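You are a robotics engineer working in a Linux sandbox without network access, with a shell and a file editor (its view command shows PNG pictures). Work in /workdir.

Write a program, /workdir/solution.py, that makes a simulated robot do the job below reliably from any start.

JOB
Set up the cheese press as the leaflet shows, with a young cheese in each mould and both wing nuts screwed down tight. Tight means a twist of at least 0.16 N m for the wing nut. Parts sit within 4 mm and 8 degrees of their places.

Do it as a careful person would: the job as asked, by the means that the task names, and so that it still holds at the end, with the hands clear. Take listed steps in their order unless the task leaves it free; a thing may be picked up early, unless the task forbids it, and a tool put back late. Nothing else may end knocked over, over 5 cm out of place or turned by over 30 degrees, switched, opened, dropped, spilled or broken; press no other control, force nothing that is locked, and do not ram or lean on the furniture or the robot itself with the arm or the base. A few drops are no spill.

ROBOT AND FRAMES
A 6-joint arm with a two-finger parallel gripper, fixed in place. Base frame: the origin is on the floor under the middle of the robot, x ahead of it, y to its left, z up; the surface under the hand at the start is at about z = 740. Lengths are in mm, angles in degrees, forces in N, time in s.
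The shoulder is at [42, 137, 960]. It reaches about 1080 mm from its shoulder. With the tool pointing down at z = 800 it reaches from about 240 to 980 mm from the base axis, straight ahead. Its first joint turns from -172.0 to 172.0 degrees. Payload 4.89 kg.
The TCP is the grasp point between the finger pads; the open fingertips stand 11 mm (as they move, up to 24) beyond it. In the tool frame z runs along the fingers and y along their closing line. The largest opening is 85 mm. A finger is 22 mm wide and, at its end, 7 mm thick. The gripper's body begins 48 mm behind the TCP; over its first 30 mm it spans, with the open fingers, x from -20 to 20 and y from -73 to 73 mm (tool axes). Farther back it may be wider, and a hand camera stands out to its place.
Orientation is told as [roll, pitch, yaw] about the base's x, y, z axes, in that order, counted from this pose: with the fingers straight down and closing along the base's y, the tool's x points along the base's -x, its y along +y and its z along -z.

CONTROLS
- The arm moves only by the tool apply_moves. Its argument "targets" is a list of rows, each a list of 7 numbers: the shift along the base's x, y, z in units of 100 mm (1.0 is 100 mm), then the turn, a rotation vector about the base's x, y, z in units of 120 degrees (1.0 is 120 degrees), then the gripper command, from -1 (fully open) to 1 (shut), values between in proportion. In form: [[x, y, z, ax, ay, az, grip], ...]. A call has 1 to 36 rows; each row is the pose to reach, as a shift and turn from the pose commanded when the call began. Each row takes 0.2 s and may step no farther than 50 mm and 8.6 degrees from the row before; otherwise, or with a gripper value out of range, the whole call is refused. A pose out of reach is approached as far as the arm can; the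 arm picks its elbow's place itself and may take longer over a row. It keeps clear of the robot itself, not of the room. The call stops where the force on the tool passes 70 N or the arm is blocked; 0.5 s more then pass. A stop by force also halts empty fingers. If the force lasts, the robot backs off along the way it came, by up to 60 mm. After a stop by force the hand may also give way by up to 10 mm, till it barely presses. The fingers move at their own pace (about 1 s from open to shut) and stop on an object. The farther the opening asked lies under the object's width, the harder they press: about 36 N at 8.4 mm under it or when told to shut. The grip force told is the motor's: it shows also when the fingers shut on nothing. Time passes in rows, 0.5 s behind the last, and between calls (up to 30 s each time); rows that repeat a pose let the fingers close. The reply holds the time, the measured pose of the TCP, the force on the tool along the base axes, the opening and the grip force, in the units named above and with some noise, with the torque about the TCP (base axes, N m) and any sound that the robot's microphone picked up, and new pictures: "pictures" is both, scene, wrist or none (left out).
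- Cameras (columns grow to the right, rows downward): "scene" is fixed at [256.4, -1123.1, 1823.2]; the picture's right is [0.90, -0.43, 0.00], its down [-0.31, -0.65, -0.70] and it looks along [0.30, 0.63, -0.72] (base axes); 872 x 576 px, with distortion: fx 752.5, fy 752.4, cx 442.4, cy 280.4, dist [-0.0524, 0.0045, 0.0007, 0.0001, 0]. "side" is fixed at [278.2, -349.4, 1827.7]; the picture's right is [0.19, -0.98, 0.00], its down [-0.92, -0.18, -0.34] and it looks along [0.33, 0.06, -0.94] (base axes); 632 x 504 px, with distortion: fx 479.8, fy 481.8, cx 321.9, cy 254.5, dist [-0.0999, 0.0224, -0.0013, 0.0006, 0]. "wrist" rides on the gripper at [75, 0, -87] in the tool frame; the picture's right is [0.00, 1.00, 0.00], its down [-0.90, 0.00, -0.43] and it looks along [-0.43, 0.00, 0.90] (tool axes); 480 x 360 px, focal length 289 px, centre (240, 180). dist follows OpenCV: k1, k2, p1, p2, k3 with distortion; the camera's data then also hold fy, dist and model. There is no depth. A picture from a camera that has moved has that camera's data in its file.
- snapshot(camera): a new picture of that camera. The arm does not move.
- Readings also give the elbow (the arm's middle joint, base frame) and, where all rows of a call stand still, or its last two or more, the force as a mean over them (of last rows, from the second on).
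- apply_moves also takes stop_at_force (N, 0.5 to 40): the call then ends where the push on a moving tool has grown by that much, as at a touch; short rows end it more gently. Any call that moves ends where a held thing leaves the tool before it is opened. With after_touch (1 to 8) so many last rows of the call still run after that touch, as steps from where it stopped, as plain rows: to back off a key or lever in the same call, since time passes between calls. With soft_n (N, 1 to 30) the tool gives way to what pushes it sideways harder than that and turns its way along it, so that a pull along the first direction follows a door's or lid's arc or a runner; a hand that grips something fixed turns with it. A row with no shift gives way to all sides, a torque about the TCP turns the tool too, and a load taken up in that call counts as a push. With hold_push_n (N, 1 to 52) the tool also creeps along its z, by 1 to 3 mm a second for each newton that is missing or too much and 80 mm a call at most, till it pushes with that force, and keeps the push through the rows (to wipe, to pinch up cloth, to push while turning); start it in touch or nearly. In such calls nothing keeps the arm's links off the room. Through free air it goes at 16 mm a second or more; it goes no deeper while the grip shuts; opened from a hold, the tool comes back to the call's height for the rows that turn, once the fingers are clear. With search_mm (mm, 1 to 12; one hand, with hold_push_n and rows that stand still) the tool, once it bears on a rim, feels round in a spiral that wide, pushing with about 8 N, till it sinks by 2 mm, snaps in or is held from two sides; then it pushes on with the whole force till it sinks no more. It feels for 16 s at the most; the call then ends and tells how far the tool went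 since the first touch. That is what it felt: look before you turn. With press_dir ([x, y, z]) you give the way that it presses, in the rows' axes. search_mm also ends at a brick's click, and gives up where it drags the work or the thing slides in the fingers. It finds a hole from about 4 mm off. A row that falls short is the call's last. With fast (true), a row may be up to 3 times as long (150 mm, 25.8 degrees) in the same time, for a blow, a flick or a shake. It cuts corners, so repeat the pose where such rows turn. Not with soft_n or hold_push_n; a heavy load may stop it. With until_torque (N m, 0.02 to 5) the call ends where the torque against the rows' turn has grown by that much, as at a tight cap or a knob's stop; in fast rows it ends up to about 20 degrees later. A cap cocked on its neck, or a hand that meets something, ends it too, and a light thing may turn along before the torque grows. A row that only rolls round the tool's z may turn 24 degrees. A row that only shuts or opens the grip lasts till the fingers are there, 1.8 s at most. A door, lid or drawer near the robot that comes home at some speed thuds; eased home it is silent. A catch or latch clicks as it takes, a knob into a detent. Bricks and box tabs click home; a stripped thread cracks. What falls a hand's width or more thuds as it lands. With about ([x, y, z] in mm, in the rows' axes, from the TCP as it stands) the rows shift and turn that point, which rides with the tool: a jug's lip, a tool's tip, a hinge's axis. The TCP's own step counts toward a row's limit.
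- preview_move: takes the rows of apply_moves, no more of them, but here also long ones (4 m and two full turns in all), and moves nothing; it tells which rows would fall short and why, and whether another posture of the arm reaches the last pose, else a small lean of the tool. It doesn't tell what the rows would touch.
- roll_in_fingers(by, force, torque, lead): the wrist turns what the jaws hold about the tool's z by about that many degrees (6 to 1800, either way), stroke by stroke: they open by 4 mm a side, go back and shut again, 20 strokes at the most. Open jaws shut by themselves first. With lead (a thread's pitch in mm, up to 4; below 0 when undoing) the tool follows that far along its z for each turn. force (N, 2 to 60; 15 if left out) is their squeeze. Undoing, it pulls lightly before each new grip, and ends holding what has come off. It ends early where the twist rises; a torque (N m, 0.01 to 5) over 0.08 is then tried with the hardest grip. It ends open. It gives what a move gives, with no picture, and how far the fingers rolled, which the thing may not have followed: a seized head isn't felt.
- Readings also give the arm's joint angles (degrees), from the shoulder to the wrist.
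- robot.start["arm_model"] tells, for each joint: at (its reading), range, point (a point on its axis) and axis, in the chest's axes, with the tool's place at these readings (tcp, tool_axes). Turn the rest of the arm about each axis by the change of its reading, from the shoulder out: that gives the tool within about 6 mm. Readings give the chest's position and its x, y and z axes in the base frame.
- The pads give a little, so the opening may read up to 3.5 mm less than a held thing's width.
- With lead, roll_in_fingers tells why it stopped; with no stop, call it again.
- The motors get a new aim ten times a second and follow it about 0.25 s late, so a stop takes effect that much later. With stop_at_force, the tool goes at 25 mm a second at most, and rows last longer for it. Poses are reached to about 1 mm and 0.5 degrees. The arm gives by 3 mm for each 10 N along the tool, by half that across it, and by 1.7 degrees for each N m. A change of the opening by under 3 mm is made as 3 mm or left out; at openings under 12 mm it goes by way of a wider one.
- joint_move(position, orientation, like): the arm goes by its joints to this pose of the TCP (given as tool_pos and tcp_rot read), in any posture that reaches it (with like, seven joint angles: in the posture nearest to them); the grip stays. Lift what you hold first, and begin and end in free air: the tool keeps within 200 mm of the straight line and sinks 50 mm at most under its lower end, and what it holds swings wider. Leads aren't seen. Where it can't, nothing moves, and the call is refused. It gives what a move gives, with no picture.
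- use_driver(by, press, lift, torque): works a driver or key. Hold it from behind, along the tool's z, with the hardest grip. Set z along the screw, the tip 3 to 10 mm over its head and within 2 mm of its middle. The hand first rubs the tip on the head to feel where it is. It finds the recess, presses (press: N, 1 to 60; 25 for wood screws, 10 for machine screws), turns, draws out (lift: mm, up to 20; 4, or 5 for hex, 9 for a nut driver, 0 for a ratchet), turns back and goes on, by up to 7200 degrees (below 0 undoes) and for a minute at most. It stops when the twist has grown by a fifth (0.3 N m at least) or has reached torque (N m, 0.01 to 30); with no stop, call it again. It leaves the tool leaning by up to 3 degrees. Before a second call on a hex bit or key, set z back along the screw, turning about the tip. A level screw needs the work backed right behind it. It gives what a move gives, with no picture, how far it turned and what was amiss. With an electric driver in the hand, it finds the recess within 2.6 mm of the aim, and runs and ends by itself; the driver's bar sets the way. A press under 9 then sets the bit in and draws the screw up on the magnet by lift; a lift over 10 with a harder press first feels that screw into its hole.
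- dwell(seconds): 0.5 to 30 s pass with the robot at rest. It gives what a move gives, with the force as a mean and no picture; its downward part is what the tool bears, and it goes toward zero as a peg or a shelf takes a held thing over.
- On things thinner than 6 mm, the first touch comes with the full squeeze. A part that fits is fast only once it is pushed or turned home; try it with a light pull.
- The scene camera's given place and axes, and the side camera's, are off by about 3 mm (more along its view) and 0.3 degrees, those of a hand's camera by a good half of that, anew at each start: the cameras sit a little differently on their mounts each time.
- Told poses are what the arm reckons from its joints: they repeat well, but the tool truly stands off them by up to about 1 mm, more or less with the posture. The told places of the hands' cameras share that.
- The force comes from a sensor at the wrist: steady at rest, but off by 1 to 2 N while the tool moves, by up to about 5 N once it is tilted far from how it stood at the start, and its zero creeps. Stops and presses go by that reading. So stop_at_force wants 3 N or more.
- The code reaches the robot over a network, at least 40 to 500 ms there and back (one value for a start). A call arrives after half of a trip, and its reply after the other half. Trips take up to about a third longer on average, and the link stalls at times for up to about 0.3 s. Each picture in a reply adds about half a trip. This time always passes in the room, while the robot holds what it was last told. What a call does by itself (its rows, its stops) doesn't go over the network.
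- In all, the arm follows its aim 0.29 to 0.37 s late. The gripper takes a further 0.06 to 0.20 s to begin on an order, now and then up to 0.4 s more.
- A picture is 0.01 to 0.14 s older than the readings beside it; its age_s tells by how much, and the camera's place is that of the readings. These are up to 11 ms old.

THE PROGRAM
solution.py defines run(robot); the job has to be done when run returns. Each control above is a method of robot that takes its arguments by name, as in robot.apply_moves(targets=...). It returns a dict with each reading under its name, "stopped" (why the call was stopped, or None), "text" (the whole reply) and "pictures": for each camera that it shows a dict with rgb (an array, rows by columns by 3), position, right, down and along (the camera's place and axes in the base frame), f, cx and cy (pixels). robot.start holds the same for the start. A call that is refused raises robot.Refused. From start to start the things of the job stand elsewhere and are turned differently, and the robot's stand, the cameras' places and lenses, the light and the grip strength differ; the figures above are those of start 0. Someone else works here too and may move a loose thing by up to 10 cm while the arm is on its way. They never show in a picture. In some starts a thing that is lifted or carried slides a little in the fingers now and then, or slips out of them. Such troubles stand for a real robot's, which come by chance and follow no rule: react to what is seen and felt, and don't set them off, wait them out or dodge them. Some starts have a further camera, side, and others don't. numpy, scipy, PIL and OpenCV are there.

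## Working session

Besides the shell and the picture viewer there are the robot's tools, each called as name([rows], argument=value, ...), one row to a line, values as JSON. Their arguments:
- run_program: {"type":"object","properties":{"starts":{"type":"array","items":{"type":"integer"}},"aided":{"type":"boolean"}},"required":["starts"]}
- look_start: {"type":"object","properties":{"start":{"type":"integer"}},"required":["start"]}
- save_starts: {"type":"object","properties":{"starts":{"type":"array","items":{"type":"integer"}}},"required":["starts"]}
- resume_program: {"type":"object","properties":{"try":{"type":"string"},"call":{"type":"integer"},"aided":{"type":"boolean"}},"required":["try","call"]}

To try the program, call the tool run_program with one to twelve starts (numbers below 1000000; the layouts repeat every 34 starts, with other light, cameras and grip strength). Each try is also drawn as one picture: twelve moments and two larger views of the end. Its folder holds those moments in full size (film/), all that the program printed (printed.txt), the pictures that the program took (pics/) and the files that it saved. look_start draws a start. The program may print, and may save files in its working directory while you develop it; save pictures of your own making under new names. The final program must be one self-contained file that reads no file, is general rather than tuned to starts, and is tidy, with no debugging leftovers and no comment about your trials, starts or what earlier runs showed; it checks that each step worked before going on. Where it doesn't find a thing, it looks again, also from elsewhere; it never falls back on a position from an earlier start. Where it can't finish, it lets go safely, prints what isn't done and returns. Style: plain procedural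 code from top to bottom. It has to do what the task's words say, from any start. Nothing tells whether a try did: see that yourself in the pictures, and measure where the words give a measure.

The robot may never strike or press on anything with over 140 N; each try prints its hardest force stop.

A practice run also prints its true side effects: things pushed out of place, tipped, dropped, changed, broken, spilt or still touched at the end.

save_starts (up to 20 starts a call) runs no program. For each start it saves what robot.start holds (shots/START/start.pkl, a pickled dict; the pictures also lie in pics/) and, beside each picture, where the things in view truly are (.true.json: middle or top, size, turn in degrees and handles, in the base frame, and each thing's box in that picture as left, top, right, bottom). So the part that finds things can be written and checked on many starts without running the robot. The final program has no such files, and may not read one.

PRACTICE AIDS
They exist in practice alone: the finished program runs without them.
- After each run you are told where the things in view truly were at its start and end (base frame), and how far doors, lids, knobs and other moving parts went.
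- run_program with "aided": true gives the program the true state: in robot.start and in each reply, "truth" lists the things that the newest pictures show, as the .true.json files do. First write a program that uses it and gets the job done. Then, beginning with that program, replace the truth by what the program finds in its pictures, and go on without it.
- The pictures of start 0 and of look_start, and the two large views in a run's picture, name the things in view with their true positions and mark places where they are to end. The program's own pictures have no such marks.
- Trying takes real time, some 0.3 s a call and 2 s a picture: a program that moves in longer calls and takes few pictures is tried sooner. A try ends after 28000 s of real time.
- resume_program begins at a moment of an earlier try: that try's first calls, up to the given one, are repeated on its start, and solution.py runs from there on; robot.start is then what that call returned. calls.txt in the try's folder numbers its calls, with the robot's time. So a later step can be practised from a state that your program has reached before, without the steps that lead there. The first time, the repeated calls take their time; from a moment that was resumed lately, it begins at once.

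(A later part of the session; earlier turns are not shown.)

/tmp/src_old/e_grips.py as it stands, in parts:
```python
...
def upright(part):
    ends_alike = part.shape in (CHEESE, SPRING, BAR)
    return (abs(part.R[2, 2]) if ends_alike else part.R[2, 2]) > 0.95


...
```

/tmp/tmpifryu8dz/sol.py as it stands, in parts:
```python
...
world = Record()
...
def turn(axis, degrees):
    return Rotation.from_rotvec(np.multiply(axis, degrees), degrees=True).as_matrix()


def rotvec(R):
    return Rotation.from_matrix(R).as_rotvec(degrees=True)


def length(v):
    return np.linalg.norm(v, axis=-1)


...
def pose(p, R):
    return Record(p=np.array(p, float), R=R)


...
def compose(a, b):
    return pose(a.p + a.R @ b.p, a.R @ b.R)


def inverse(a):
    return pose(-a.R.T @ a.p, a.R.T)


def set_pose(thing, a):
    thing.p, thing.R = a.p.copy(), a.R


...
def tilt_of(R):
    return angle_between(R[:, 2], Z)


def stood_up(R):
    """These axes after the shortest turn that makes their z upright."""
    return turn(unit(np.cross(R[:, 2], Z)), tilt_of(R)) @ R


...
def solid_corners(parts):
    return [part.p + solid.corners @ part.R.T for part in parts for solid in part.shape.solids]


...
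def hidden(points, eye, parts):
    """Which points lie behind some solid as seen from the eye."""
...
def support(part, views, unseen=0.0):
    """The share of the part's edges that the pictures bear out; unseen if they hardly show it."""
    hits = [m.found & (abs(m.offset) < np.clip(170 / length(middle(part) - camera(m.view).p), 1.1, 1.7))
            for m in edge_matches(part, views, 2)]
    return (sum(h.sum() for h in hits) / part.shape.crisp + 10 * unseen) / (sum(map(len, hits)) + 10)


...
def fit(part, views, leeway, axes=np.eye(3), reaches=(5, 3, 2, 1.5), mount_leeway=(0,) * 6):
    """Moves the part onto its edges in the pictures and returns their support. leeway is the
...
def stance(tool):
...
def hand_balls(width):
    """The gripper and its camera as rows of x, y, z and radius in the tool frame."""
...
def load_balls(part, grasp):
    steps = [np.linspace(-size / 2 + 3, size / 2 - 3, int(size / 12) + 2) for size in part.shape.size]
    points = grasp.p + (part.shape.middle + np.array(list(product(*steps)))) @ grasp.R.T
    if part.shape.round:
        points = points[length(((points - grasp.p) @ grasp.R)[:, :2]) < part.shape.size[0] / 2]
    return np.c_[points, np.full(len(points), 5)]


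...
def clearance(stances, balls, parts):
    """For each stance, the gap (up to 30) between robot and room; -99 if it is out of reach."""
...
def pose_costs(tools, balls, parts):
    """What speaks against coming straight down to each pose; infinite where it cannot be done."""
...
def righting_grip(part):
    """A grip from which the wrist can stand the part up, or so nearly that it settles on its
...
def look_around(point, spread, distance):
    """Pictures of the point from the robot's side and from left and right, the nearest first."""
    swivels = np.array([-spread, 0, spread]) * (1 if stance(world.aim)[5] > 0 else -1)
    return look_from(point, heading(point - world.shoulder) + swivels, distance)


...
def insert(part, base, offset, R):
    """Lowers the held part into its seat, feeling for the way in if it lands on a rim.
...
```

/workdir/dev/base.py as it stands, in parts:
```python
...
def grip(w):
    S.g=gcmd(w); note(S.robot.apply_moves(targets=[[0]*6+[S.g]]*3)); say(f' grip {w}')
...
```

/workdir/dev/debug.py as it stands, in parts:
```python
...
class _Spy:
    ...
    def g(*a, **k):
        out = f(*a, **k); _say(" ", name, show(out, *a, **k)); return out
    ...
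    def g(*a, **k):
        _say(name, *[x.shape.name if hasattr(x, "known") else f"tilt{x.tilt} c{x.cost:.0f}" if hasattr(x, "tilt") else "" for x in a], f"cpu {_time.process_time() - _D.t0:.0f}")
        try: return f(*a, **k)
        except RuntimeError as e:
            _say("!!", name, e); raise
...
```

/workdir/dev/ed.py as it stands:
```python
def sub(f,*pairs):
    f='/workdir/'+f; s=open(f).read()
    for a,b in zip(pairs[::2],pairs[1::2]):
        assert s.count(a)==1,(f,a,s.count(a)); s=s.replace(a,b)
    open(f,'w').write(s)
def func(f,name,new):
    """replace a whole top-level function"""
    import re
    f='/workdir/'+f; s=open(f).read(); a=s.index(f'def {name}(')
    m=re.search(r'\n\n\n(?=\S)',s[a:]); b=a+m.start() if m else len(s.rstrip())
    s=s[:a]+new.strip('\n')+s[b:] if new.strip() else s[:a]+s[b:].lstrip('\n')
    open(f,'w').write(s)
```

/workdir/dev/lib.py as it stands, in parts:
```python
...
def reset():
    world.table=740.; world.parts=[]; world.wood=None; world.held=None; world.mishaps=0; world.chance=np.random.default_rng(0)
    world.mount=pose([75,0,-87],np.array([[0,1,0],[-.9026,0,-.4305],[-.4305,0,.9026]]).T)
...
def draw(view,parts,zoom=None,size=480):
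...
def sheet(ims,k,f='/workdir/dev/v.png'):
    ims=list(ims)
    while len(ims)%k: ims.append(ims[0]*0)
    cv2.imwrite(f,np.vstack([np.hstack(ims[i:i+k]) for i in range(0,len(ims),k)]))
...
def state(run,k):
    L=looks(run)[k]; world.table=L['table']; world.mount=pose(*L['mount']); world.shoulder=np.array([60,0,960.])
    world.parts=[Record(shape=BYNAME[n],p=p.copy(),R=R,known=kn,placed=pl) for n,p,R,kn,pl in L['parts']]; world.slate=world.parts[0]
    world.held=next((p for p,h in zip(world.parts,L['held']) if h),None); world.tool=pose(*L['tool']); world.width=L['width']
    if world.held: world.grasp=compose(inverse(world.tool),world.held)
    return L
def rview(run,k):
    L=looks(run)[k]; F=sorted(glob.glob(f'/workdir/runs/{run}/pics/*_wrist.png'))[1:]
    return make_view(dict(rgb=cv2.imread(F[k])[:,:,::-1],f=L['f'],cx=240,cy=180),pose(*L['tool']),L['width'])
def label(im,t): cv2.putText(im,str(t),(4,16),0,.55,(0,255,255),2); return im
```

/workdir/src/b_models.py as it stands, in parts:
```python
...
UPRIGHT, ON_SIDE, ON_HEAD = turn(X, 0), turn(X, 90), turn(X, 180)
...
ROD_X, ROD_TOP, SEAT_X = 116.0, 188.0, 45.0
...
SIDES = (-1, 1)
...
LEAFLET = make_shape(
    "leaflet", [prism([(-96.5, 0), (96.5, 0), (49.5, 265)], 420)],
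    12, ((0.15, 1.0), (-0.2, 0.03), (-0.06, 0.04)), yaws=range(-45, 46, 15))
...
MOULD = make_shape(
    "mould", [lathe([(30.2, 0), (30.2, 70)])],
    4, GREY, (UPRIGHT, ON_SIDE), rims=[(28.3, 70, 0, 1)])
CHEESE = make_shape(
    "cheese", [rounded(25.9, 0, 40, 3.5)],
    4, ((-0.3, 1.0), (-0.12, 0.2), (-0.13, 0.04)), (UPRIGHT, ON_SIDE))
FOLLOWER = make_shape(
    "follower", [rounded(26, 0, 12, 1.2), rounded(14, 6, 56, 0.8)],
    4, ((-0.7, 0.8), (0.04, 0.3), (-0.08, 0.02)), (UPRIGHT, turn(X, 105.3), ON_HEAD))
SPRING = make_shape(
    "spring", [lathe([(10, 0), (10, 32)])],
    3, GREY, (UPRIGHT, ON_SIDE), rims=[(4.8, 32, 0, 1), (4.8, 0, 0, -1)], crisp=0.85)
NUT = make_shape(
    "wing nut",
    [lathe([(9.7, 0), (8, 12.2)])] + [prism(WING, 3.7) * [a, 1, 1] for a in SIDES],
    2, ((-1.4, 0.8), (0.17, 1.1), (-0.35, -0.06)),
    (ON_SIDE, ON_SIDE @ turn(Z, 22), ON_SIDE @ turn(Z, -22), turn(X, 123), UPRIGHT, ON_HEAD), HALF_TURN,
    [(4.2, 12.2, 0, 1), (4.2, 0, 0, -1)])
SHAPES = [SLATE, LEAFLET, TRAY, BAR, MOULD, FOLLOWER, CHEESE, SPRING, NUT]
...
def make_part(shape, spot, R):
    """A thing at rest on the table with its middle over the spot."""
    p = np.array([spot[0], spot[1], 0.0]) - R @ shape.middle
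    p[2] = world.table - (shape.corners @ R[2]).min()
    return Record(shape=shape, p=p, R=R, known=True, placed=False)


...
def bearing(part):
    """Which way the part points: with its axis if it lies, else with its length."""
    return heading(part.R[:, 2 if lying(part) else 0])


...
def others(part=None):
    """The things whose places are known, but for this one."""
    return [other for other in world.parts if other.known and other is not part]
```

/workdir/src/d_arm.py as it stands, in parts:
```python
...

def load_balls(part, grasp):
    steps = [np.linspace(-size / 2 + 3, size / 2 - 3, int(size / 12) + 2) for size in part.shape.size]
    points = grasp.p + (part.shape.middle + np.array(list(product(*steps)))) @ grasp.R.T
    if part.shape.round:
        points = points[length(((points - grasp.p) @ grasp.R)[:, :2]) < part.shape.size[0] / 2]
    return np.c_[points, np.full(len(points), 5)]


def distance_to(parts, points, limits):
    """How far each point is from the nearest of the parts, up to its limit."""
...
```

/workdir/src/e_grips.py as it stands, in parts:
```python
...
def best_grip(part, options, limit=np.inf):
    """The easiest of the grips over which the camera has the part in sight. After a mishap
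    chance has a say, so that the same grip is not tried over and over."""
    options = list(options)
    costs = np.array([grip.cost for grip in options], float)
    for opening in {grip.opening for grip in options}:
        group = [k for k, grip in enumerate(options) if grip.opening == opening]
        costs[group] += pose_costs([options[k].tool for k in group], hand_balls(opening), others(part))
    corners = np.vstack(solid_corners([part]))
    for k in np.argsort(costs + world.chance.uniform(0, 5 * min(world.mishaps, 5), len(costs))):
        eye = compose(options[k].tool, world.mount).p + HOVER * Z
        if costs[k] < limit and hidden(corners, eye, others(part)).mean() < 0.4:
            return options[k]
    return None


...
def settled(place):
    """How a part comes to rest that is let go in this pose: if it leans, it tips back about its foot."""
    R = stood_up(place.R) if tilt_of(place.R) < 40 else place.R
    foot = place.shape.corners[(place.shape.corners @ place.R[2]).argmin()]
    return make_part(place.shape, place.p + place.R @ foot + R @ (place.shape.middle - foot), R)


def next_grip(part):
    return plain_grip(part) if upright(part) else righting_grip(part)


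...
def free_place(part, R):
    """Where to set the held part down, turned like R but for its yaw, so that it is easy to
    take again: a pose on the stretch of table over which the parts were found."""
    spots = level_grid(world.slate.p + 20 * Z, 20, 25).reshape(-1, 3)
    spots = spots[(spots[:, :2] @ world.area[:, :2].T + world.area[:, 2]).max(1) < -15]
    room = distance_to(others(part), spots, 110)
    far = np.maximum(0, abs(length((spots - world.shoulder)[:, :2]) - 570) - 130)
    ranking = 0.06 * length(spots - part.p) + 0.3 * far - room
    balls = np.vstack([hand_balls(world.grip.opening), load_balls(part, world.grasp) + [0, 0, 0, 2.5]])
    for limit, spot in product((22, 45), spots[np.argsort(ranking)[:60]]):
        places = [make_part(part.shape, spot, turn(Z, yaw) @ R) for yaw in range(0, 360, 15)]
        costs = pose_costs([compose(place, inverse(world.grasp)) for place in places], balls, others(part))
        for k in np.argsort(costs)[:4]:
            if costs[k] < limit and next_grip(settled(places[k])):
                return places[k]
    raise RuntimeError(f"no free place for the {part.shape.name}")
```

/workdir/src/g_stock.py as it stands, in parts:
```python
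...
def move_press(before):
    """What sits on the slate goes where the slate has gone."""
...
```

```bash
cd /workdir/dev && cat > t19.py <<'E'
from lib import *
ims=[]
reset(); run='023_start125'
for k in (78,79,80,81):
    state(run,k+1); sp=min([p for p in world.parts if p.shape is SPRING],key=lambda p:length(p.p-world.tool.p)); 
    if k<80: pp=pose(sp.p,sp.R); state(run,k); sp=min([p for p in world.parts if p.shape is SPRING],key=lambda p:length(p.p-world.tool.p)); set_pose(sp,pp)
    else: state(run,k); sp=world.held
    ims.append(label(draw(rview(run,k),[sp],zoom=sp,size=360),k))
sheet(ims,4,'/workdir/dev/v.png')
ims=[]; run='023_start93'
for k in range(81,87):
    state(run,k); ims.append(label(cv2.resize(draw(rview(run,k),[world.slate]),(640,480),interpolation=cv2.INTER_AREA),k)); print(k,round(support(world.slate,[rview(run,k)]),2),world.tool.p.round())
sheet(ims,3,'/workdir/dev/v2.png')
state(run,87); print(world.mount.p,rotvec(world.mount.R))
E
python3 t19.py
```

```text
81 0.72 [ 790.  160. 1001.]
82 0.66 [ 795.  167. 1001.]
83 0.82 [ 786.  169. 1001.]
84 0.84 [ 783.  400. 1000.]
85 0.74 [ 792.  400. 1000.]
86 0.74 [ 790.  392. 1000.]
[ 84.09  -3.43 -94.85] [-21.74 -20.9   87.85]
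```

View /workdir/dev/v.png

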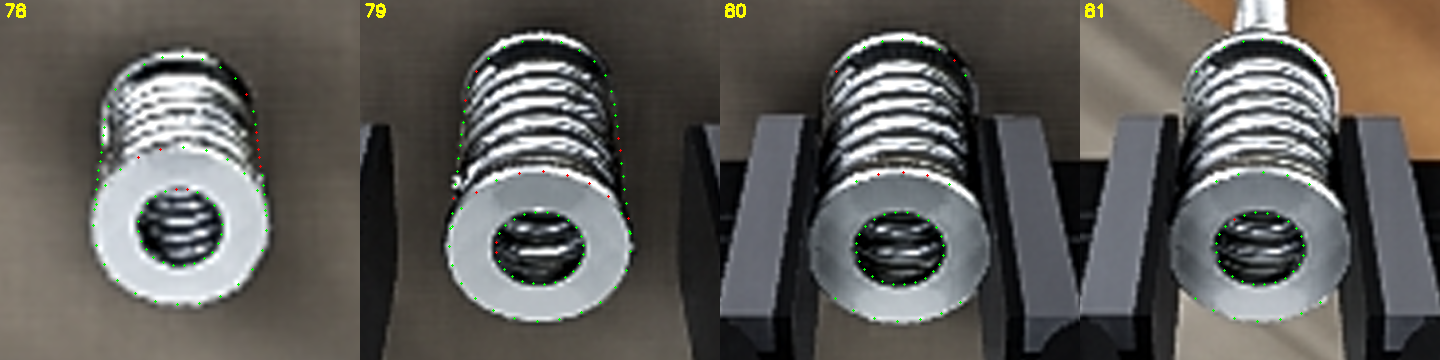

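View /workdir/dev/v2.png

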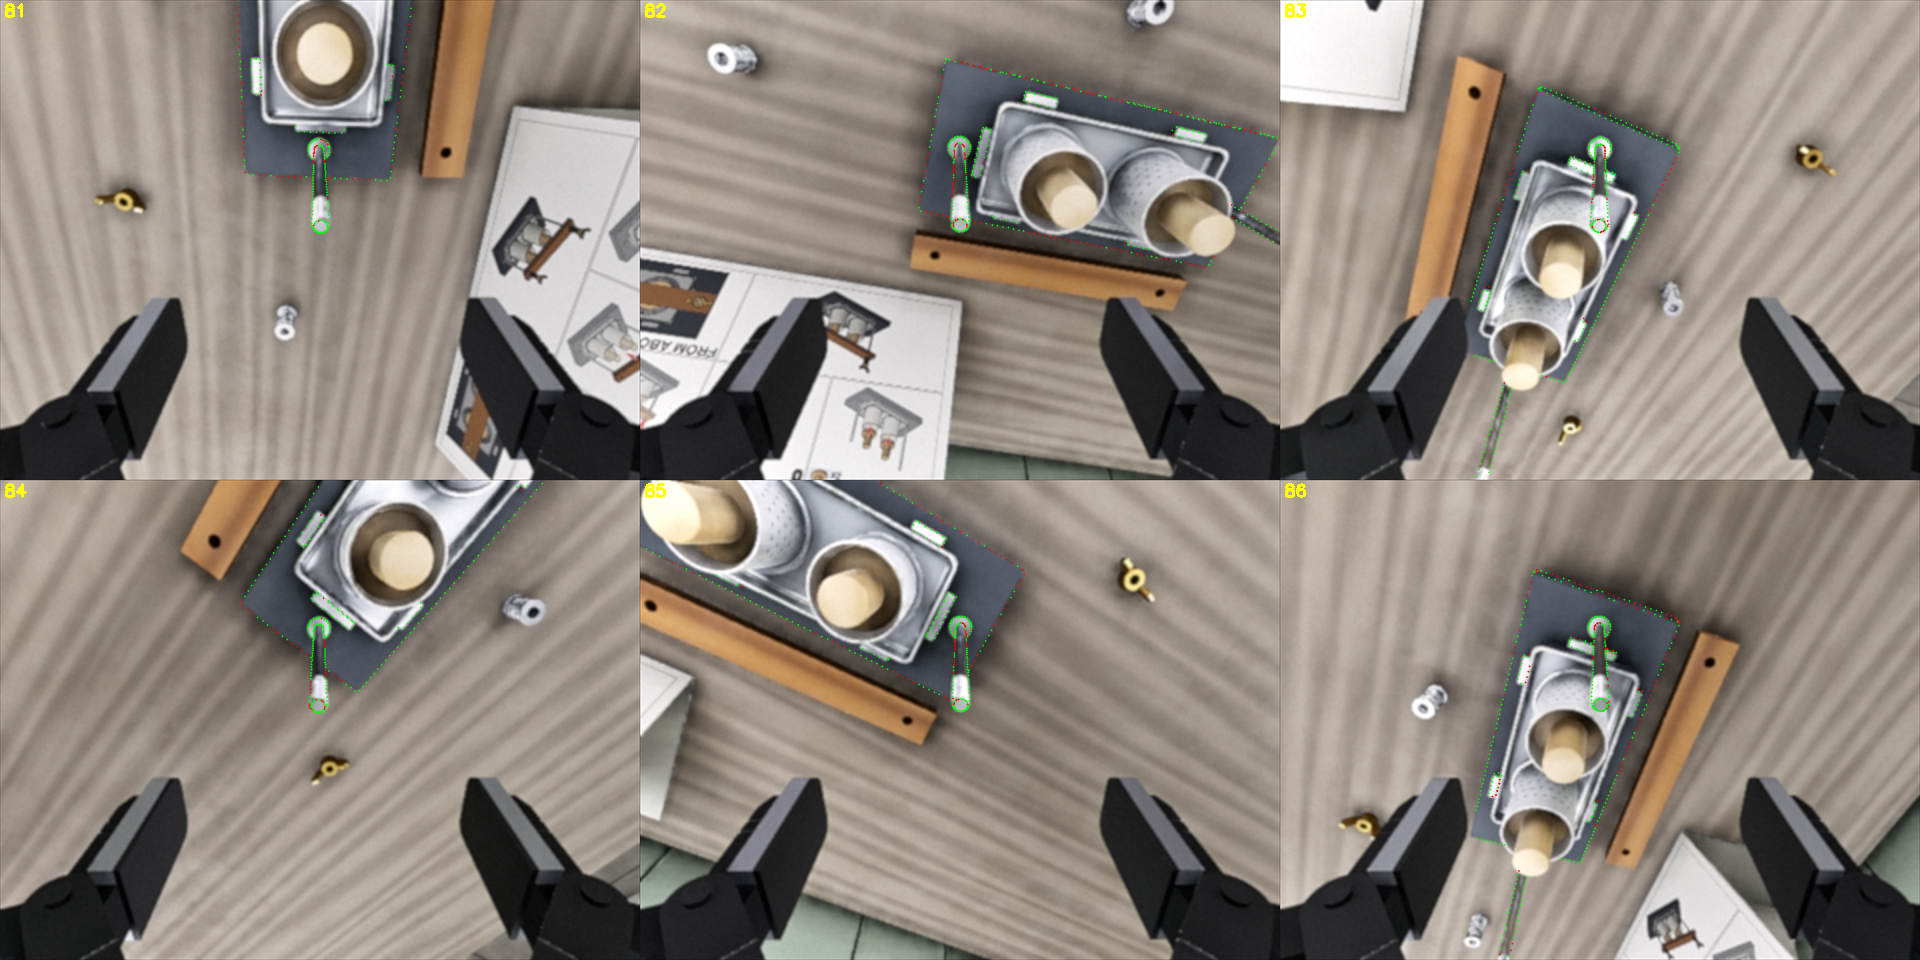

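```bash
cd /workdir && for d in runs/023_*; do echo $(basename $d) $(grep -E 'gauge_rods m|fit slate v. \[2, 2' $d/log.txt | sed -E -e 's/.* (s=[0-9.]+) .*/\1/' -e 's/ *gauge_rods mount (\[[^]]*\]).*/\1/'); done
python3 - <<'E'
import sys; sys.path.insert(0,'/workdir/dev')
from ed import *
func('src/g_stock.py','gauge_rods','''
def fit_slate_and_camera(views):
    """Fits both together, seeking the edges near and far in turn, and keeps what fits best."""
    slate, mount, fits = world.slate, world.mount, []
    start = pose([*slate.p[:2], world.table], stood_up(slate.R))
    for reaches in ((4, 3), (12, 8, 5), (20, 14, 9, 5)):
        set_pose(slate, start)
        world.mount = mount
        fit(slate, views, (5, 5, 0, 0, 0, 1), reaches=reaches, mount_leeway=(3, 3, 3, 0.4, 0.4, 0.4))
        seen = fit(slate, views, (2, 2, 0, 0.15, 0.15, 1), mount_leeway=(1.5, 1.5, 1.5, 0.3, 0.3, 0.3))
        fits.append((seen, pose(slate.p, slate.R), world.mount))
    seen, best, world.mount = max([(0.6, start, mount)] + fits, key=lambda f: f[0])
    set_pose(slate, best)
    return seen > 0.6


def gauge_rods():
    """Measures the rods from several sides, and with them how the camera sits on the hand."""
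    slate, before = world.slate, pose(world.slate.p, world.slate.R)
    world.focus = slate.p
    tips = [slate.p + slate.R @ [side * ROD_X, 0, ROD_TOP - 25] for side in SIDES]
    if not fit_slate_and_camera([view for tip in tips for view in look_around(tip, 100, 195)]):
        raise RuntimeError("the slate is not where it was")
    move_press(before)
''')
E
cat > dev/t22.py <<'E'
from lib import *
import re
F=sol.fit
for run in sys.argv[1:]:
    last=None; out=[]
    for l in open(f'/workdir/runs/{run}/log.txt'):
        m=re.search(r'LOOK (\d+)',l)
        if m: last=int(m[1])
        m=re.search(r'fit slate v(\d) \[2, 2',l)
        if m and len(out)<2:
            reset(); state(run,last); V=[rview(run,k) for k in range(last-int(m[1])+1,last+1)]; S=[]
            def f(*a,**k):
                s=F(*a,**k)
                if a[2][0]==2: S.append(round(s,2))
                return s
            sol.fit=f; ok=fit_slate_and_camera(V); out.append(f'{np.array(S)} {world.mount.p.round(1)} {world.slate.p[:2].round(1)}')
    print(run,*out,flush=True)
E
cd dev; (OMP_NUM_THREADS=1 python3 t22.py $(ls ../runs | grep -E '^023') > m1.txt 2>&1 & OMP_NUM_THREADS=1 python3 t22.py $(ls ../runs | grep -E '^022') > m2.txt 2>&1; wait); cat m1.txt m2.txt
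```

```text
023_start103 s=0.90 [73.32, -1.17, -85.67] s=0.93 [74.32, -1.06, -86.48]
023_start117 s=0.86 [77.52, -1.15, -91.49] s=0.85 [79.01, -1.27, -93.06]
023_start121 s=0.89 [77.13, 0.25, -89.58] s=0.90 [77.8, 0.25, -90.44]
023_start125 s=0.91 [76.55, -0.15, -90.19] s=0.86 [71.57, -0.26, -94.98]
023_start128 s=0.88 [74.86, 1.75, -86.49] s=0.88 [77.24, 1.77, -88.41]
023_start130 s=0.92 [76.7, -1.66, -88.26] s=0.92 [77.57, -2.02, -89.19]
023_start134 s=0.91 [74.45, 0.15, -89.58] s=0.93 [75.22, 0.19, -90.13]
023_start52 s=0.88 [73.54, 0.31, -87.26]
023_start74 s=0.82 [73.36, -2.5, -86.79] s=0.72 [76.04, -2.58, -89.88]
023_start77 s=0.90 [74.33, -0.04, -87.78] s=0.90 [75.16, -0.11, -88.56]
023_start93 s=0.78 [73.45, -1.42, -84.82] s=0.52
023_start95 s=0.86 [75.64, 0.09, -86.79] s=0.87 [76.13, 0.02, -87.61]
023_start103 [0.9 0.9 0.9] [ 73.3  -1.2 -85.7] [773. 294.] [0.92 0.92 0.93] [ 74.3  -1.1 -86.5] [773.1 293.9]
023_start117 [0.86 0.86 0.86] [ 77.5  -1.2 -91.5] [722.5 315. ] [0.86 0.86 0.85] [ 77.9  -1.3 -92.3] [722.5 314.9]
023_start121 [0.89 0.89 0.89] [ 77.1   0.2 -89.6] [681.4 379. ] [0.91 0.91 0.9 ] [ 77.3   0.2 -90. ] [681.5 378.9]
023_start125 [0.91 0.91 0.91] [ 76.6  -0.2 -90.2] [623.2 249.9] [0.93 0.93 0.86] [ 77.   -0.1 -90.5] [623.2 250. ]
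023_start128 [0.88 0.88 0.88] [ 74.9   1.8 -86.5] [633.6 358.1] [0.9  0.89 0.88] [ 75.5   1.7 -86.9] [633.5 357.9]
023_start130 [0.92 0.92 0.92] [ 76.7  -1.7 -88.3] [673.1 300.4] [0.92 0.92 0.92] [ 77.1  -2.  -88.8] [673.3 300.5]
023_start134 [0.91 0.91 0.91] [ 74.4   0.1 -89.6] [630.8 310.6] [0.93 0.93 0.93] [ 75.2   0.2 -90.1] [630.9 310.7]
023_start52 [0.88 0.88 0.88] [ 73.5   0.3 -87.3] [738.6 376.2]
023_start74 [0.82 0.82 0.82] [ 73.4  -2.5 -86.8] [729.7 200.3] [0.76 0.76 0.72] [ 73.6  -2.6 -87.7] [729.8 200.3]
023_start77 [0.9 0.9 0.9] [ 74.3  -0.  -87.8] [689.3 226.3] [0.9 0.9 0.9] [ 74.8  -0.1 -88.3] [689.4 226.4]
023_start93 [0.77 0.78 0.78] [ 73.4  -1.4 -84.8] [788.3 280.3] [0.77 0.77 0.52] [ 73.5  -1.9 -85.1] [788.5 280.3]
023_start95 [0.86 0.86 0.86] [ 75.6   0.1 -86.8] [729.5 213.8] [0.88 0.88 0.87] [ 75.8  -0.  -87.3] [729.6 213.8]
022_start47 [0.81 0.8  0.8 ] [ 76.    1.3 -87.1] [778.7 347.2] [0.78 0.78 0.71] [ 75.9   0.9 -87.6] [778.9 347.3]
022_start52 [0.86 0.86 0.86] [ 73.3   0.2 -87.3] [738.6 376.2]
022_start56 [0.9 0.9 0.9] [ 77.5  -1.7 -91.3] [807.  244.7] [0.9  0.9  0.81] [ 77.8  -1.6 -91.6] [807.1 244.8]
022_start64 [0.85 0.85 0.85] [ 75.1  -0.5 -87.5] [780.7 266.8] [0.87 0.87 0.87] [ 75.4  -0.4 -88.3] [781.  266.7]
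022_start74 [0.53 0.82 0.82] [ 73.4  -2.4 -87. ] [729.6 200.3]
022_start77 [0.91 0.91 0.91] [ 74.2  -0.  -87.8] [689.2 226.4] [0.92 0.92 0.92] [ 75.2   0.  -88.6] [689.4 226.3]
022_start80 [0.86 0.86 0.86] [ 77.1  -0.5 -89. ] [635.8 218.3] [0.86 0.87 0.86] [ 77.4  -0.3 -89.6] [635.8 218.3]
022_start84 [0.89 0.9  0.9 ] [ 74.3  -0.4 -86.9] [739.4 169.4] [0.91 0.91 0.91] [ 75.   -0.5 -87.8] [739.4 169.5]
022_start89 [0.88 0.88 0.88] [ 75.2  -0.1 -88.9] [781.7 224.6] [0.85 0.85 0.85] [ 75.4   0.1 -89. ] [781.9 224.5]
022_start93 [0.76 0.75 0.76] [ 73.3  -1.4 -84.6] [788.3 280.3] [0.77 0.77 0.65] [ 73.7  -1.8 -85.2] [788.4 280.2]
022_start95 [0.88 0.89 0.88] [ 75.5  -0.3 -87. ] [729.5 213.7] [0.89 0.89 0.89] [ 76.2   0.1 -87.6] [729.5 213.8]
022_start97 [0.88 0.88 0.88] [ 74.3  -0.4 -89.1] [757.7 185.4] [0.9 0.9 0.9] [ 74.9  -0.5 -90. ] [757.8 185.4]
```

```bash
cd /workdir/dev && cat > t23.py <<'E'
from lib import *
reset(); run='023_start52'; state(run,26); world.wall=1112; world.aim=world.tool
f=min([p for p in world.parts if p.shape is FOLLOWER],key=lambda p:length(p.p-world.tool.p))
print(f.p,bearing(f),tilt_of(f.R))
BG=sol.best_grip
def bg(part,options,limit=np.inf):
    options=list(options); g=BG(part,options,limit)
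    print('  ',len(options),[(o.tilt,round(tilt_of(o.release)),round(o.cost), round(clearance(stance(o.tool)[None],hand_balls(o.opening),others(part))[0])) for o in options][:14],limit,g and g.tilt); return g
sol.best_grip=bg
righting_grip(f)
for s in (FOLLOWER,MOULD,CHEESE,SPRING,NUT):
    for R in s.rests[1:]:
        world.parts=[]; print(s.name,round(tilt_of(R)))
        for yaw in (0,90,180):
            righting_grip(make_part(s,[600,100],turn(Z,yaw)@R))
E
python3 t23.py | cut -c1-230 | head -40
```

```text
[620.69 187.71 768.27] 117.49932162013285 105.29999999999998
   12 [(-60, 12, 31, 1), (-60, 24, 38, 1), (-45, 24, 32, -1), (30, 24, 26, -3), (35, 12, 21, -3), (35, 24, 28, -3), (-60, 12, 35, 1), (-60, 24, 42, 1), (-45, 24, 36, 3), (30, 24, 30, 1), (35, 12, 25, 1), (35, 24, 32, 1)] 56.2 None
follower 105
   12 [(-60, 12, 31, 21), (-60, 24, 38, 21), (-45, 24, 32, 23), (30, 24, 26, 21), (35, 12, 21, 21), (35, 24, 28, 21), (-60, 12, 35, 20), (-60, 24, 42, 20), (-45, 24, 36, 22), (30, 24, 30, 20), (35, 12, 25, 20), (35, 24, 32, 20)] 5
   12 [(-60, 12, 31, 21), (-60, 24, 38, 21), (-45, 24, 32, 23), (30, 24, 26, -99), (35, 12, 21, -99), (35, 24, 28, -99), (-60, 12, 35, 20), (-60, 24, 42, 20), (-45, 24, 36, 22), (30, 24, 30, -99), (35, 12, 25, -99), (35, 24, 32, -
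   12 [(-60, 12, 31, 21), (-60, 24, 38, 21), (-45, 24, 32, 23), (30, 24, 26, 21), (35, 12, 21, 21), (35, 24, 28, 21), (-60, 12, 35, 20), (-60, 24, 42, 20), (-45, 24, 36, 22), (30, 24, 30, 20), (35, 12, 25, 20), (35, 24, 32, 20)] 5
follower 180
   216 [(-60, 90, 78, 15), (30, 90, 66, 18), (35, 90, 68, 18), (-60, 90, 78, 15), (30, 90, 66, 18), (35, 90, 68, 18), (-60, 90, 78, 15), (30, 90, 66, 18), (35, 90, 68, 18), (-60, 90, 78, 15), (30, 90, 66, 18), (35, 90, 68, 18), (-
   216 [(-60, 90, 78, 15), (30, 90, 66, 18), (35, 90, 68, 18), (-60, 90, 78, 15), (30, 90, 66, 18), (35, 90, 68, 18), (-60, 90, 78, 15), (30, 90, 66, 18), (35, 90, 68, 18), (-60, 90, 78, 15), (30, 90, 66, 18), (35, 90, 68, 18), (-
   216 [(-60, 90, 78, 15), (30, 90, 66, 18), (35, 90, 68, 18), (-60, 90, 78, 15), (30, 90, 66, 18), (35, 90, 68, 18), (-60, 90, 78, 15), (30, 90, 66, 18), (35, 90, 68, 18), (-60, 90, 78, 15), (30, 90, 66, 18), (35, 90, 68, 18), (-
mould 90
   26 [(-60, 0, 24, 29), (-60, 12, 31, 29), (-60, 24, 38, 29), (-45, 12, 25, 30), (-45, 24, 32, 30), (-30, 24, 26, 30), (15, 24, 20, 30), (30, 0, 12, 30), (30, 12, 19, 30), (30, 24, 26, 30), (35, 0, 14, 30), (35, 12, 21, 30), (35,
   26 [(-60, 0, 24, 29), (-60, 12, 31, 29), (-60, 24, 38, 29), (-45, 12, 25, 30), (-45, 24, 32, 30), (-30, 24, 26, 30), (15, 24, 20, -99), (30, 0, 12, -99), (30, 12, 19, -99), (30, 24, 26, -99), (35, 0, 14, -99), (35, 12, 21, -99)
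   26 [(-60, 0, 24, 29), (-60, 12, 31, 29), (-60, 24, 38, 29), (-45, 12, 25, 30), (-45, 24, 32, 30), (-30, 24, 26, 30), (15, 24, 20, 30), (30, 0, 12, 30), (30, 12, 19, 30), (30, 24, 26, 30), (35, 0, 14, 30), (35, 12, 21, 30), (35,
cheese 90
   13 [(-60, 0, 24, 26), (-60, 12, 31, 26), (-60, 24, 38, 26), (-45, 12, 25, 30), (-45, 24, 32, 30), (-30, 24, 26, 30), (15, 24, 20, 30), (30, 0, 12, 30), (30, 12, 19, 30), (30, 24, 26, 30), (35, 0, 14, 30), (35, 12, 21, 30), (35,
   13 [(-60, 0, 24, 26), (-60, 12, 31, 26), (-60, 24, 38, 26), (-45, 12, 25, 30), (-45, 24, 32, 30), (-30, 24, 26, 30), (15, 24, 20, -99), (30, 0, 12, -99), (30, 12, 19, -99), (30, 24, 26, -99), (35, 0, 14, -99), (35, 12, 21, -99)
   13 [(-60, 0, 24, 26), (-60, 12, 31, 26), (-60, 24, 38, 26), (-45, 12, 25, 30), (-45, 24, 32, 30), (-30, 24, 26, 30), (15, 24, 20, 30), (30, 0, 12, 30), (30, 12, 19, 30), (30, 24, 26, 30), (35, 0, 14, 30), (35, 12, 21, 30), (35,
spring 90
   26 [(-60, 0, 24, 16), (-60, 12, 31, 16), (-60, 24, 38, 16), (-45, 12, 25, 17), (-45, 24, 32, 17), (-30, 24, 26, 17), (15, 24, 20, 17), (30, 0, 12, 17), (30, 12, 19, 17), (30, 24, 26, 17), (35, 0, 14, 18), (35, 12, 21, 18), (35,
   26 [(-60, 0, 24, 16), (-60, 12, 31, 16), (-60, 24, 38, 16), (-45, 12, 25, 17), (-45, 24, 32, 17), (-30, 24, 26, 17), (15, 24, 20, -99), (30, 0, 12, -99), (30, 12, 19, -99), (30, 24, 26, -99), (35, 0, 14, -99), (35, 12, 21, -99)
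   26 [(-60, 0, 24, 16), (-60, 12, 31, 16), (-60, 24, 38, 16), (-45, 12, 25, 17), (-45, 24, 32, 17), (-30, 24, 26, 17), (15, 24, 20, 17), (30, 0, 12, 17), (30, 12, 19, 17), (30, 24, 26, 17), (35, 0, 14, 18), (35, 12, 21, 18), (35,
wing nut 90
   20 [(-60, 0, 24, 14), (-60, 12, 31, 14), (-60, 24, 38, 14), (-60, 32, 43, 14), (-45, 12, 25, 18), (-45, 24, 32, 18), (-45, 32, 37, 18), (-30, 24, 26, 18), (-30, 32, 31, 18), (0, 32, 19, 17), (15, 24, 20, 18), (15, 32, 25, 18), 
   20 [(-60, 0, 24, 14), (-60, 12, 31, 14), (-60, 24, 38, 14), (-60, 32, 43, 14), (-45, 12, 25, 18), (-45, 24, 32, 18), (-45, 32, 37, 18), (-30, 24, 26, 18), (-30, 32, 31, 18), (0, 32, 19, -99), (15, 24, 20, -99), (15, 32, 25, -99
   20 [(-60, 0, 24, 14), (-60, 12, 31, 14), (-60, 24, 38, 14), (-60, 32, 43, 14), (-45, 12, 25, 18), (-45, 24, 32, 18), (-45, 32, 37, 18), (-30, 24, 26, 18), (-30, 32, 31, 18), (0, 32, 19, 17), (15, 24, 20, 18), (15, 32, 25, 18), 
wing nut 90
   20 [(-60, 0, 24, 14), (-60, 12, 31, 14), (-60, 24, 38, 14), (-60, 32, 43, 14), (-45, 12, 25, 18), (-45, 24, 32, 18), (-45, 32, 37, 18), (-30, 24, 26, 18), (-30, 32, 31, 18), (0, 32, 19, 17), (15, 24, 20, 18), (15, 32, 25, 18), 
   20 [(-60, 0, 24, 14), (-60, 12, 31, 14), (-60, 24, 38, 14), (-60, 32, 43, 14), (-45, 12, 25, 18), (-45, 24, 32, 18), (-45, 32, 37, 18), (-30, 24, 26, 18), (-30, 32, 31, 18), (0, 32, 19, -99), (15, 24, 20, -99), (15, 32, 25, -99
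   20 [(-60, 0, 24, 14), (-60, 12, 31, 14), (-60, 24, 38, 14), (-60, 32, 43, 14), (-45, 12, 25, 18), (-45, 24, 32, 18), (-45, 32, 37, 18), (-30, 24, 26, 18), (-30, 32, 31, 18), (0, 32, 19, 17), (15, 24, 20, 18), (15, 32, 25, 18), 
wing nut 123
   3 [(-60, 32, 43, 14), (30, 32, 31, 18), (35, 32, 33, 18)] 66.2 30
   3 [(-60, 32, 43, 14), (30, 32, 31, -99), (35, 32, 33, -99)] 66.2 -60
   3 [(-60, 32, 43, 14), (30, 32, 31, 18), (35, 32, 33, 18)] 66.2 30
wing nut 0
   100 [(-60, 0, 24, 22), (-60, 0, 24, 22), (-60, 12, 31, 22), (-60, 24, 38, 22), (-60, 32, 43, 22), (-45, 0, 18, 26), (-45, 0, 18, 26), (-45, 12, 25, 26), (-45, 12, 25, 26), (-45, 24, 32, 26), (-45, 32, 37, 26), (-30, 0, 12, 23),
   100 [(-60, 0, 24, 22), (-60, 0, 24, 22), (-60, 12, 31, 22), (-60, 24, 38, 22), (-60, 32, 43, 22), (-45, 0, 18, 26), (-45, 0, 18, 26), (-45, 12, 25, 26), (-45, 12, 25, 26), (-45, 24, 32, 26), (-45, 32, 37, 26), (-30, 0, 12, 23),
   100 [(-60, 0, 24, 22), (-60, 0, 24, 22), (-60, 12, 31, 22), (-60, 24, 38, 22), (-60, 32, 43, 22), (-45, 0, 18, 26), (-45, 0, 18, 26), (-45, 12, 25, 26), (-45, 12, 25, 26), (-45, 24, 32, 26), (-45, 32, 37, 26), (-30, 0, 12, 23),
wing nut 180
   0 [] 35 None
```

```bash
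cd /workdir && python3 - <<'E'
import glob,re
for f in sorted(glob.glob('runs/0[12]*/log.txt')):
    L=open(f).read().split('\n')
    for i,l in enumerate(L):
        if 'has left the fingers' in l and 'has left' not in L[i-1]:
            c=[x for x in L[:i] if re.match(r'    \d+ t',x)][-3:]
            g=lambda x:re.search(r'\[.*?\]',x)[0]+' '+re.search(r'n\d+',x)[0]
            m=re.search(r'stopped in row \d+',c[-1])
            d=next((x for x in L[i:] if 'detect' in x and '[(' in x),'')
            print(f[5:-8],l[3:30],'|',g(c[-2]),'>',g(c[-1]),m and m[0][-6:],d[9:80])
E
```

```text
013_start2 take the cheese has left th | [804.4, 557.2, 786.0] n2 > [804.4, 557.5, 816.0] n3 None cheese [([812.1, 545.5, 740.5], 0, 0)]
013_start3 take the cheese has left th | [523.0, 489.6, 784.9] n2 > [522.9, 489.5, 815.2] n3  row 3 cheese [([514.0, 491.4, 739.8], 0, 0)]
014_start7 take the wing nut has left  | [746.8, -42.2, 770.5] n2 > [746.6, -42.2, 798.7] n3  row 3 wing nut [([727.5, -29.7, 749.0], 55, 90)]
014_start7 take the wing nut has left  | [727.0, -36.2, 770.2] n2 > [727.2, -36.4, 798.3] n3  row 3 wing nut [([729.0, -13.1, 749.0], -6, 90)]
019_start45 take the cheese has left th | [639.6, 682.8, 785.3] n2 > [639.8, 682.9, 815.7] n3  row 3 cheese [([640.6, 683.0, 740.0], 0, 0)]
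019_start47 take the mould has left the | [579.9, 322.1, 804.0] n2 > [579.8, 322.0, 833.5] n3  row 3 mould [([575.7, 318.3, 809.2], 0, 180)]
019_start52 take the bar has left the f | [839.9, 365.9, 767.0] n2 > [839.8, 365.9, 797.2] n3  row 3 bar [([828.8, 364.0, 740.2], 87, 0)]
019_start56 put_down the bar has left t | [939.2, 300.1, 796.0] n3 > [912.2, 290.7, 938.8] n27  row 5 bar [([929.1, 300.3, 739.6], 92, 0)]
019_start56 insert the mould has left t | [607.7, 76.6, 834.0] n3 > [607.9, 76.6, 939.0] n22  row 4 mould [([608.5, 65.4, 809.6], 0, 180)]
019_start65 insert the spring has left  | [590.2, 168.1, 808.5] n3 > [590.3, 167.9, 940.0] n18  row 6 spring [([612.8, 162.6, 749.7], 83, 90)]
022_start47 take the wing nut has left  | [876.4, 137.2, 764.9] n2 > [876.5, 137.5, 794.8] n3  row 3 wing nut [([878.7, 139.7, 753.3], 10, 123)]
022_start47 insert the cheese has left  | [622.5, 75.3, 814.7] n3 > [774.1, 390.5, 918.6] n20 row 17 cheese [([587.6, 313.4, 739.4], 0, 0)]
022_start52 take the mould has left the | [733.6, 659.7, 804.2] n2 > [733.3, 659.9, 834.3] n3  row 3 mould [([734.1, 661.2, 740.3], 0, 0)]
022_start56 insert the spring has left  | [630.9, 394.7, 808.3] n3 > [632.6, 394.0, 950.7] n15  row 8 spring [([541.0, 351.8, 749.5], 114, 90)]
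022_start64 take the follower has left  | [947.9, 359.0, 798.8] n2 > [948.1, 359.0, 828.5] n3  row 3 follower [([943.3, 356.0, 739.4], 0, 0)]
022_start64 take the bar has left the f | [887.6, 250.5, 765.7] n2 > [888.2, 250.4, 795.6] n3  row 3 bar [([888.1, 250.1, 739.4], 90, 0)]
022_start74 take the mould has left the | [596.5, 68.8, 803.5] n2 > [596.1, 68.7, 832.9] n3  row 3 leaflet [([1001.2, -0.5, 738.9], -4, 0)]
022_start95 insert the cheese has left  | [743.2, -143.1, 814.3] n3 > [743.1, -142.8, 971.1] n26  row 6 cheese [([758.7, -153.0, 739.0], 0, 0)]
023_start121 insert the cheese has left  | [453.4, 117.7, 814.7] n3 > [672.8, 408.0, 919.1] n21 row 16 cheese [([441.0, 439.2, 739.4], 0, 0)]
023_start121 take the spring has left th | [575.0, 733.1, 778.2] n2 > [575.0, 733.0, 807.7] n3  row 3 spring [([575.4, 733.8, 739.4], 0, 0)]
023_start125 take the spring has left th | [623.5, 135.0, 932.4] n2 > [622.8, 135.0, 962.1] n3  row 3 spring [([566.5, 144.6, 749.8], 1, 90)]
023_start130 insert the mould has left t | [604.9, 39.5, 833.1] n3 > [605.1, 39.5, 1030.1] n24  row 7 mould [([681.2, 42.5, 739.0], 0, 0)]
023_start130 insert the spring has left  | [542.0, 364.7, 808.1] n3 > [545.4, 366.1, 979.2] n14  row 8 spring [([544.4, 355.9, 749.0], 121, 90)]
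023_start52 put_down the follower has l | [908.5, 597.2, 825.2] n3 > [624.4, 130.1, 960.8] n36 row 32 follower [([620.8, 173.4, 768.3], -156, 105)]
023_start93 insert the mould has left t | [894.6, 38.5, 834.5] n3 > [828.6, 161.5, 1039.7] n23 row 13 mould [([895.1, 48.4, 739.8], 0, 0)]
023_start95 take the follower has left  | [842.8, 564.1, 797.2] n2 > [842.5, 564.1, 827.2] n3  row 3 follower [([845.3, 570.5, 739.1], 0, 0)]
```

```bash
cd /workdir && python3 - <<'E'
import sys; sys.path.insert(0,'/workdir/dev')
from ed import *
sub('src/e_grips.py','''        for k in np.argsort(costs)[:4]:''','''        for k in np.argsort(costs)[:4 if upright(places[0]) else None]:''')
E
cd dev; cat > t23.py <<'E'
from lib import *
reset(); run='023_start52'; state(run,12); world.area=ConvexHull([p.p[:2] for p in others() if p.shape is not LEAFLET]).equations
state(run,27); world.wall=1112; world.aim=world.tool; f=world.held; world.grip=Record(opening=44,width=28)
t=time.time(); p=free_place(f,f.R); print(p.p,bearing(p),time.time()-t,next_grip(settled(p)).tilt)
E
python3 t23.py
```

```text
Traceback (most recent call last):
  File "/workdir/dev/t23.py", line 4, in <module>
    t=time.time(); p=free_place(f,f.R); print(p.p,bearing(p),time.time()-t,next_grip(settled(p)).tilt)
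                     ~~~~~~~~~~^^^^^^^
  File "/tmp/tmpjfekp47w/sol.py", line 823, in free_place
    raise RuntimeError(f"no free place for the {part.shape.name}")
RuntimeError: no free place for the follower
```

```bash
cd /workdir/dev; cat > t23.py <<'E'
from lib import *
reset(); run='023_start52'; state(run,12); world.area=ConvexHull([p.p[:2] for p in others() if p.shape is not LEAFLET]).equations
state(run,27); world.wall=1112; world.aim=world.tool; f=world.held; world.grip=Record(opening=44,width=28)
print([(p.shape.name,p.p[:2].round()) for p in others()])
print(tilt_of(f.R),f.p,world.grasp.p)
balls = np.vstack([hand_balls(world.grip.opening), load_balls(f, world.grasp) + [0, 0, 0, 2.5]])
for spot in ([640,130],[500,250],[850,550]):
    places = [make_part(f.shape, spot, turn(Z, yaw) @ f.R) for yaw in range(0, 360, 30)]
    costs = pose_costs([compose(place, inverse(world.grasp)) for place in places], balls, others(f))
    print(spot,costs.round(),[bool(next_grip(settled(p))) for p in places])
    f.known=False; print([bool(next_grip(settled(p))) for p in places]); f.known=True
E
python3 t23.py
```

```text
[('slate', array([739., 376.])), ('leaflet', array([989.,  82.])), ('tray', array([559., 412.])), ('bar', array([840., 365.])), ('mould', array([746.,  20.])), ('follower', array([621., 188.])), ('cheese', array([757., 151.])), ('spring', array([583., 194.])), ('wing nut', array([472., 130.])), ('mould', array([736., 661.])), ('follower', array([616.,  22.])), ('cheese', array([538., 578.])), ('spring', array([608., 625.])), ('wing nut', array([954., 354.]))]
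105.29942669934576 [620.85 187.79 768.27] [48.43 -0.26  0.7 ]
[640, 130] [inf inf inf inf inf inf inf inf inf inf inf inf] [True, False, False, True, True, True, False, False, True, True, False, False]
[True, True, True, True, True, True, False, False, True, True, False, True]
[500, 250] [inf inf inf inf inf inf inf inf inf inf inf inf] [True, True, True, True, True, True, True, True, True, True, True, True]
[True, True, True, True, True, True, True, True, True, True, True, True]
[850, 550] [inf inf inf inf inf inf inf inf inf inf inf inf] [False, False, True, False, False, False, False, False, False, False, False, False]
[False, False, True, False, False, False, False, False, False, False, False, False]
```

```bash
cd /workdir && python3 - <<'E'
import sys; sys.path.insert(0,'/workdir/dev')
from ed import *
func('src/d_arm.py','load_balls','''
def load_balls(part, grasp):
    """A part as a heap of small balls, in the frame in which it has this pose."""
    steps = [np.linspace(-size / 2 + 3, size / 2 - 3, int(size / 12) + 2) for size in part.shape.size]
    points = part.shape.middle + np.array(list(product(*steps)))
    points = points[distance_to([part], part.p + points @ part.R.T, 9) < 1.5]
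    return np.c_[grasp.p + points @ grasp.R.T, np.full(len(points), 5)]
''')
sub('src/e_grips.py','''    options = list(options)
''','''    options, obstacles = list(options), others(world.held or part)
''','hand_balls(opening), others(part))','hand_balls(opening), obstacles)','hidden(corners, eye, others(part))','hidden(corners, eye, obstacles)')
E
cd dev; cat >> t23.py <<'E'
t=time.time(); p=free_place(f,f.R); print(p.p,bearing(p),time.time()-t,next_grip(settled(p)).tilt)
for s in SHAPES[2:]:
    p=make_part(s,[0,0],UPRIGHT); b=load_balls(p,p); c=np.vstack(solid_corners([p])); print(s.name,len(b),(length(c[:,None]-b[:,:3]).min(1)-5).max().round(1))
E
python3 t23.py | tail -14
```

```text
[640, 130] [15. 16. inf 24. 23. 22. 21. 20. 19. 18. 17. 16.] [True, True, True, True, True, True, False, False, True, True, False, True]
[True, True, True, True, True, True, False, False, True, True, False, True]
[500, 250] [15. 16. 17. 24. 23. 22. 21. 20. 19. 18. 17. 16.] [True, True, True, True, True, True, True, True, True, True, True, True]
[True, True, True, True, True, True, True, True, True, True, True, True]
[850, 550] [inf inf inf inf inf inf inf inf inf inf inf inf] [False, False, True, False, False, False, False, False, False, False, False, False]
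[False, False, True, False, False, False, False, False, False, False, False, False]
[644.55  99.89 768.28] 102.64180959995956 0.04149127006530762 35
tray 323 2.8
bar 375 0.2
mould 259 1.8
follower 104 3.5
cheese 160 0.9
spring 36 -0.2
wing nut 14 2.5
```

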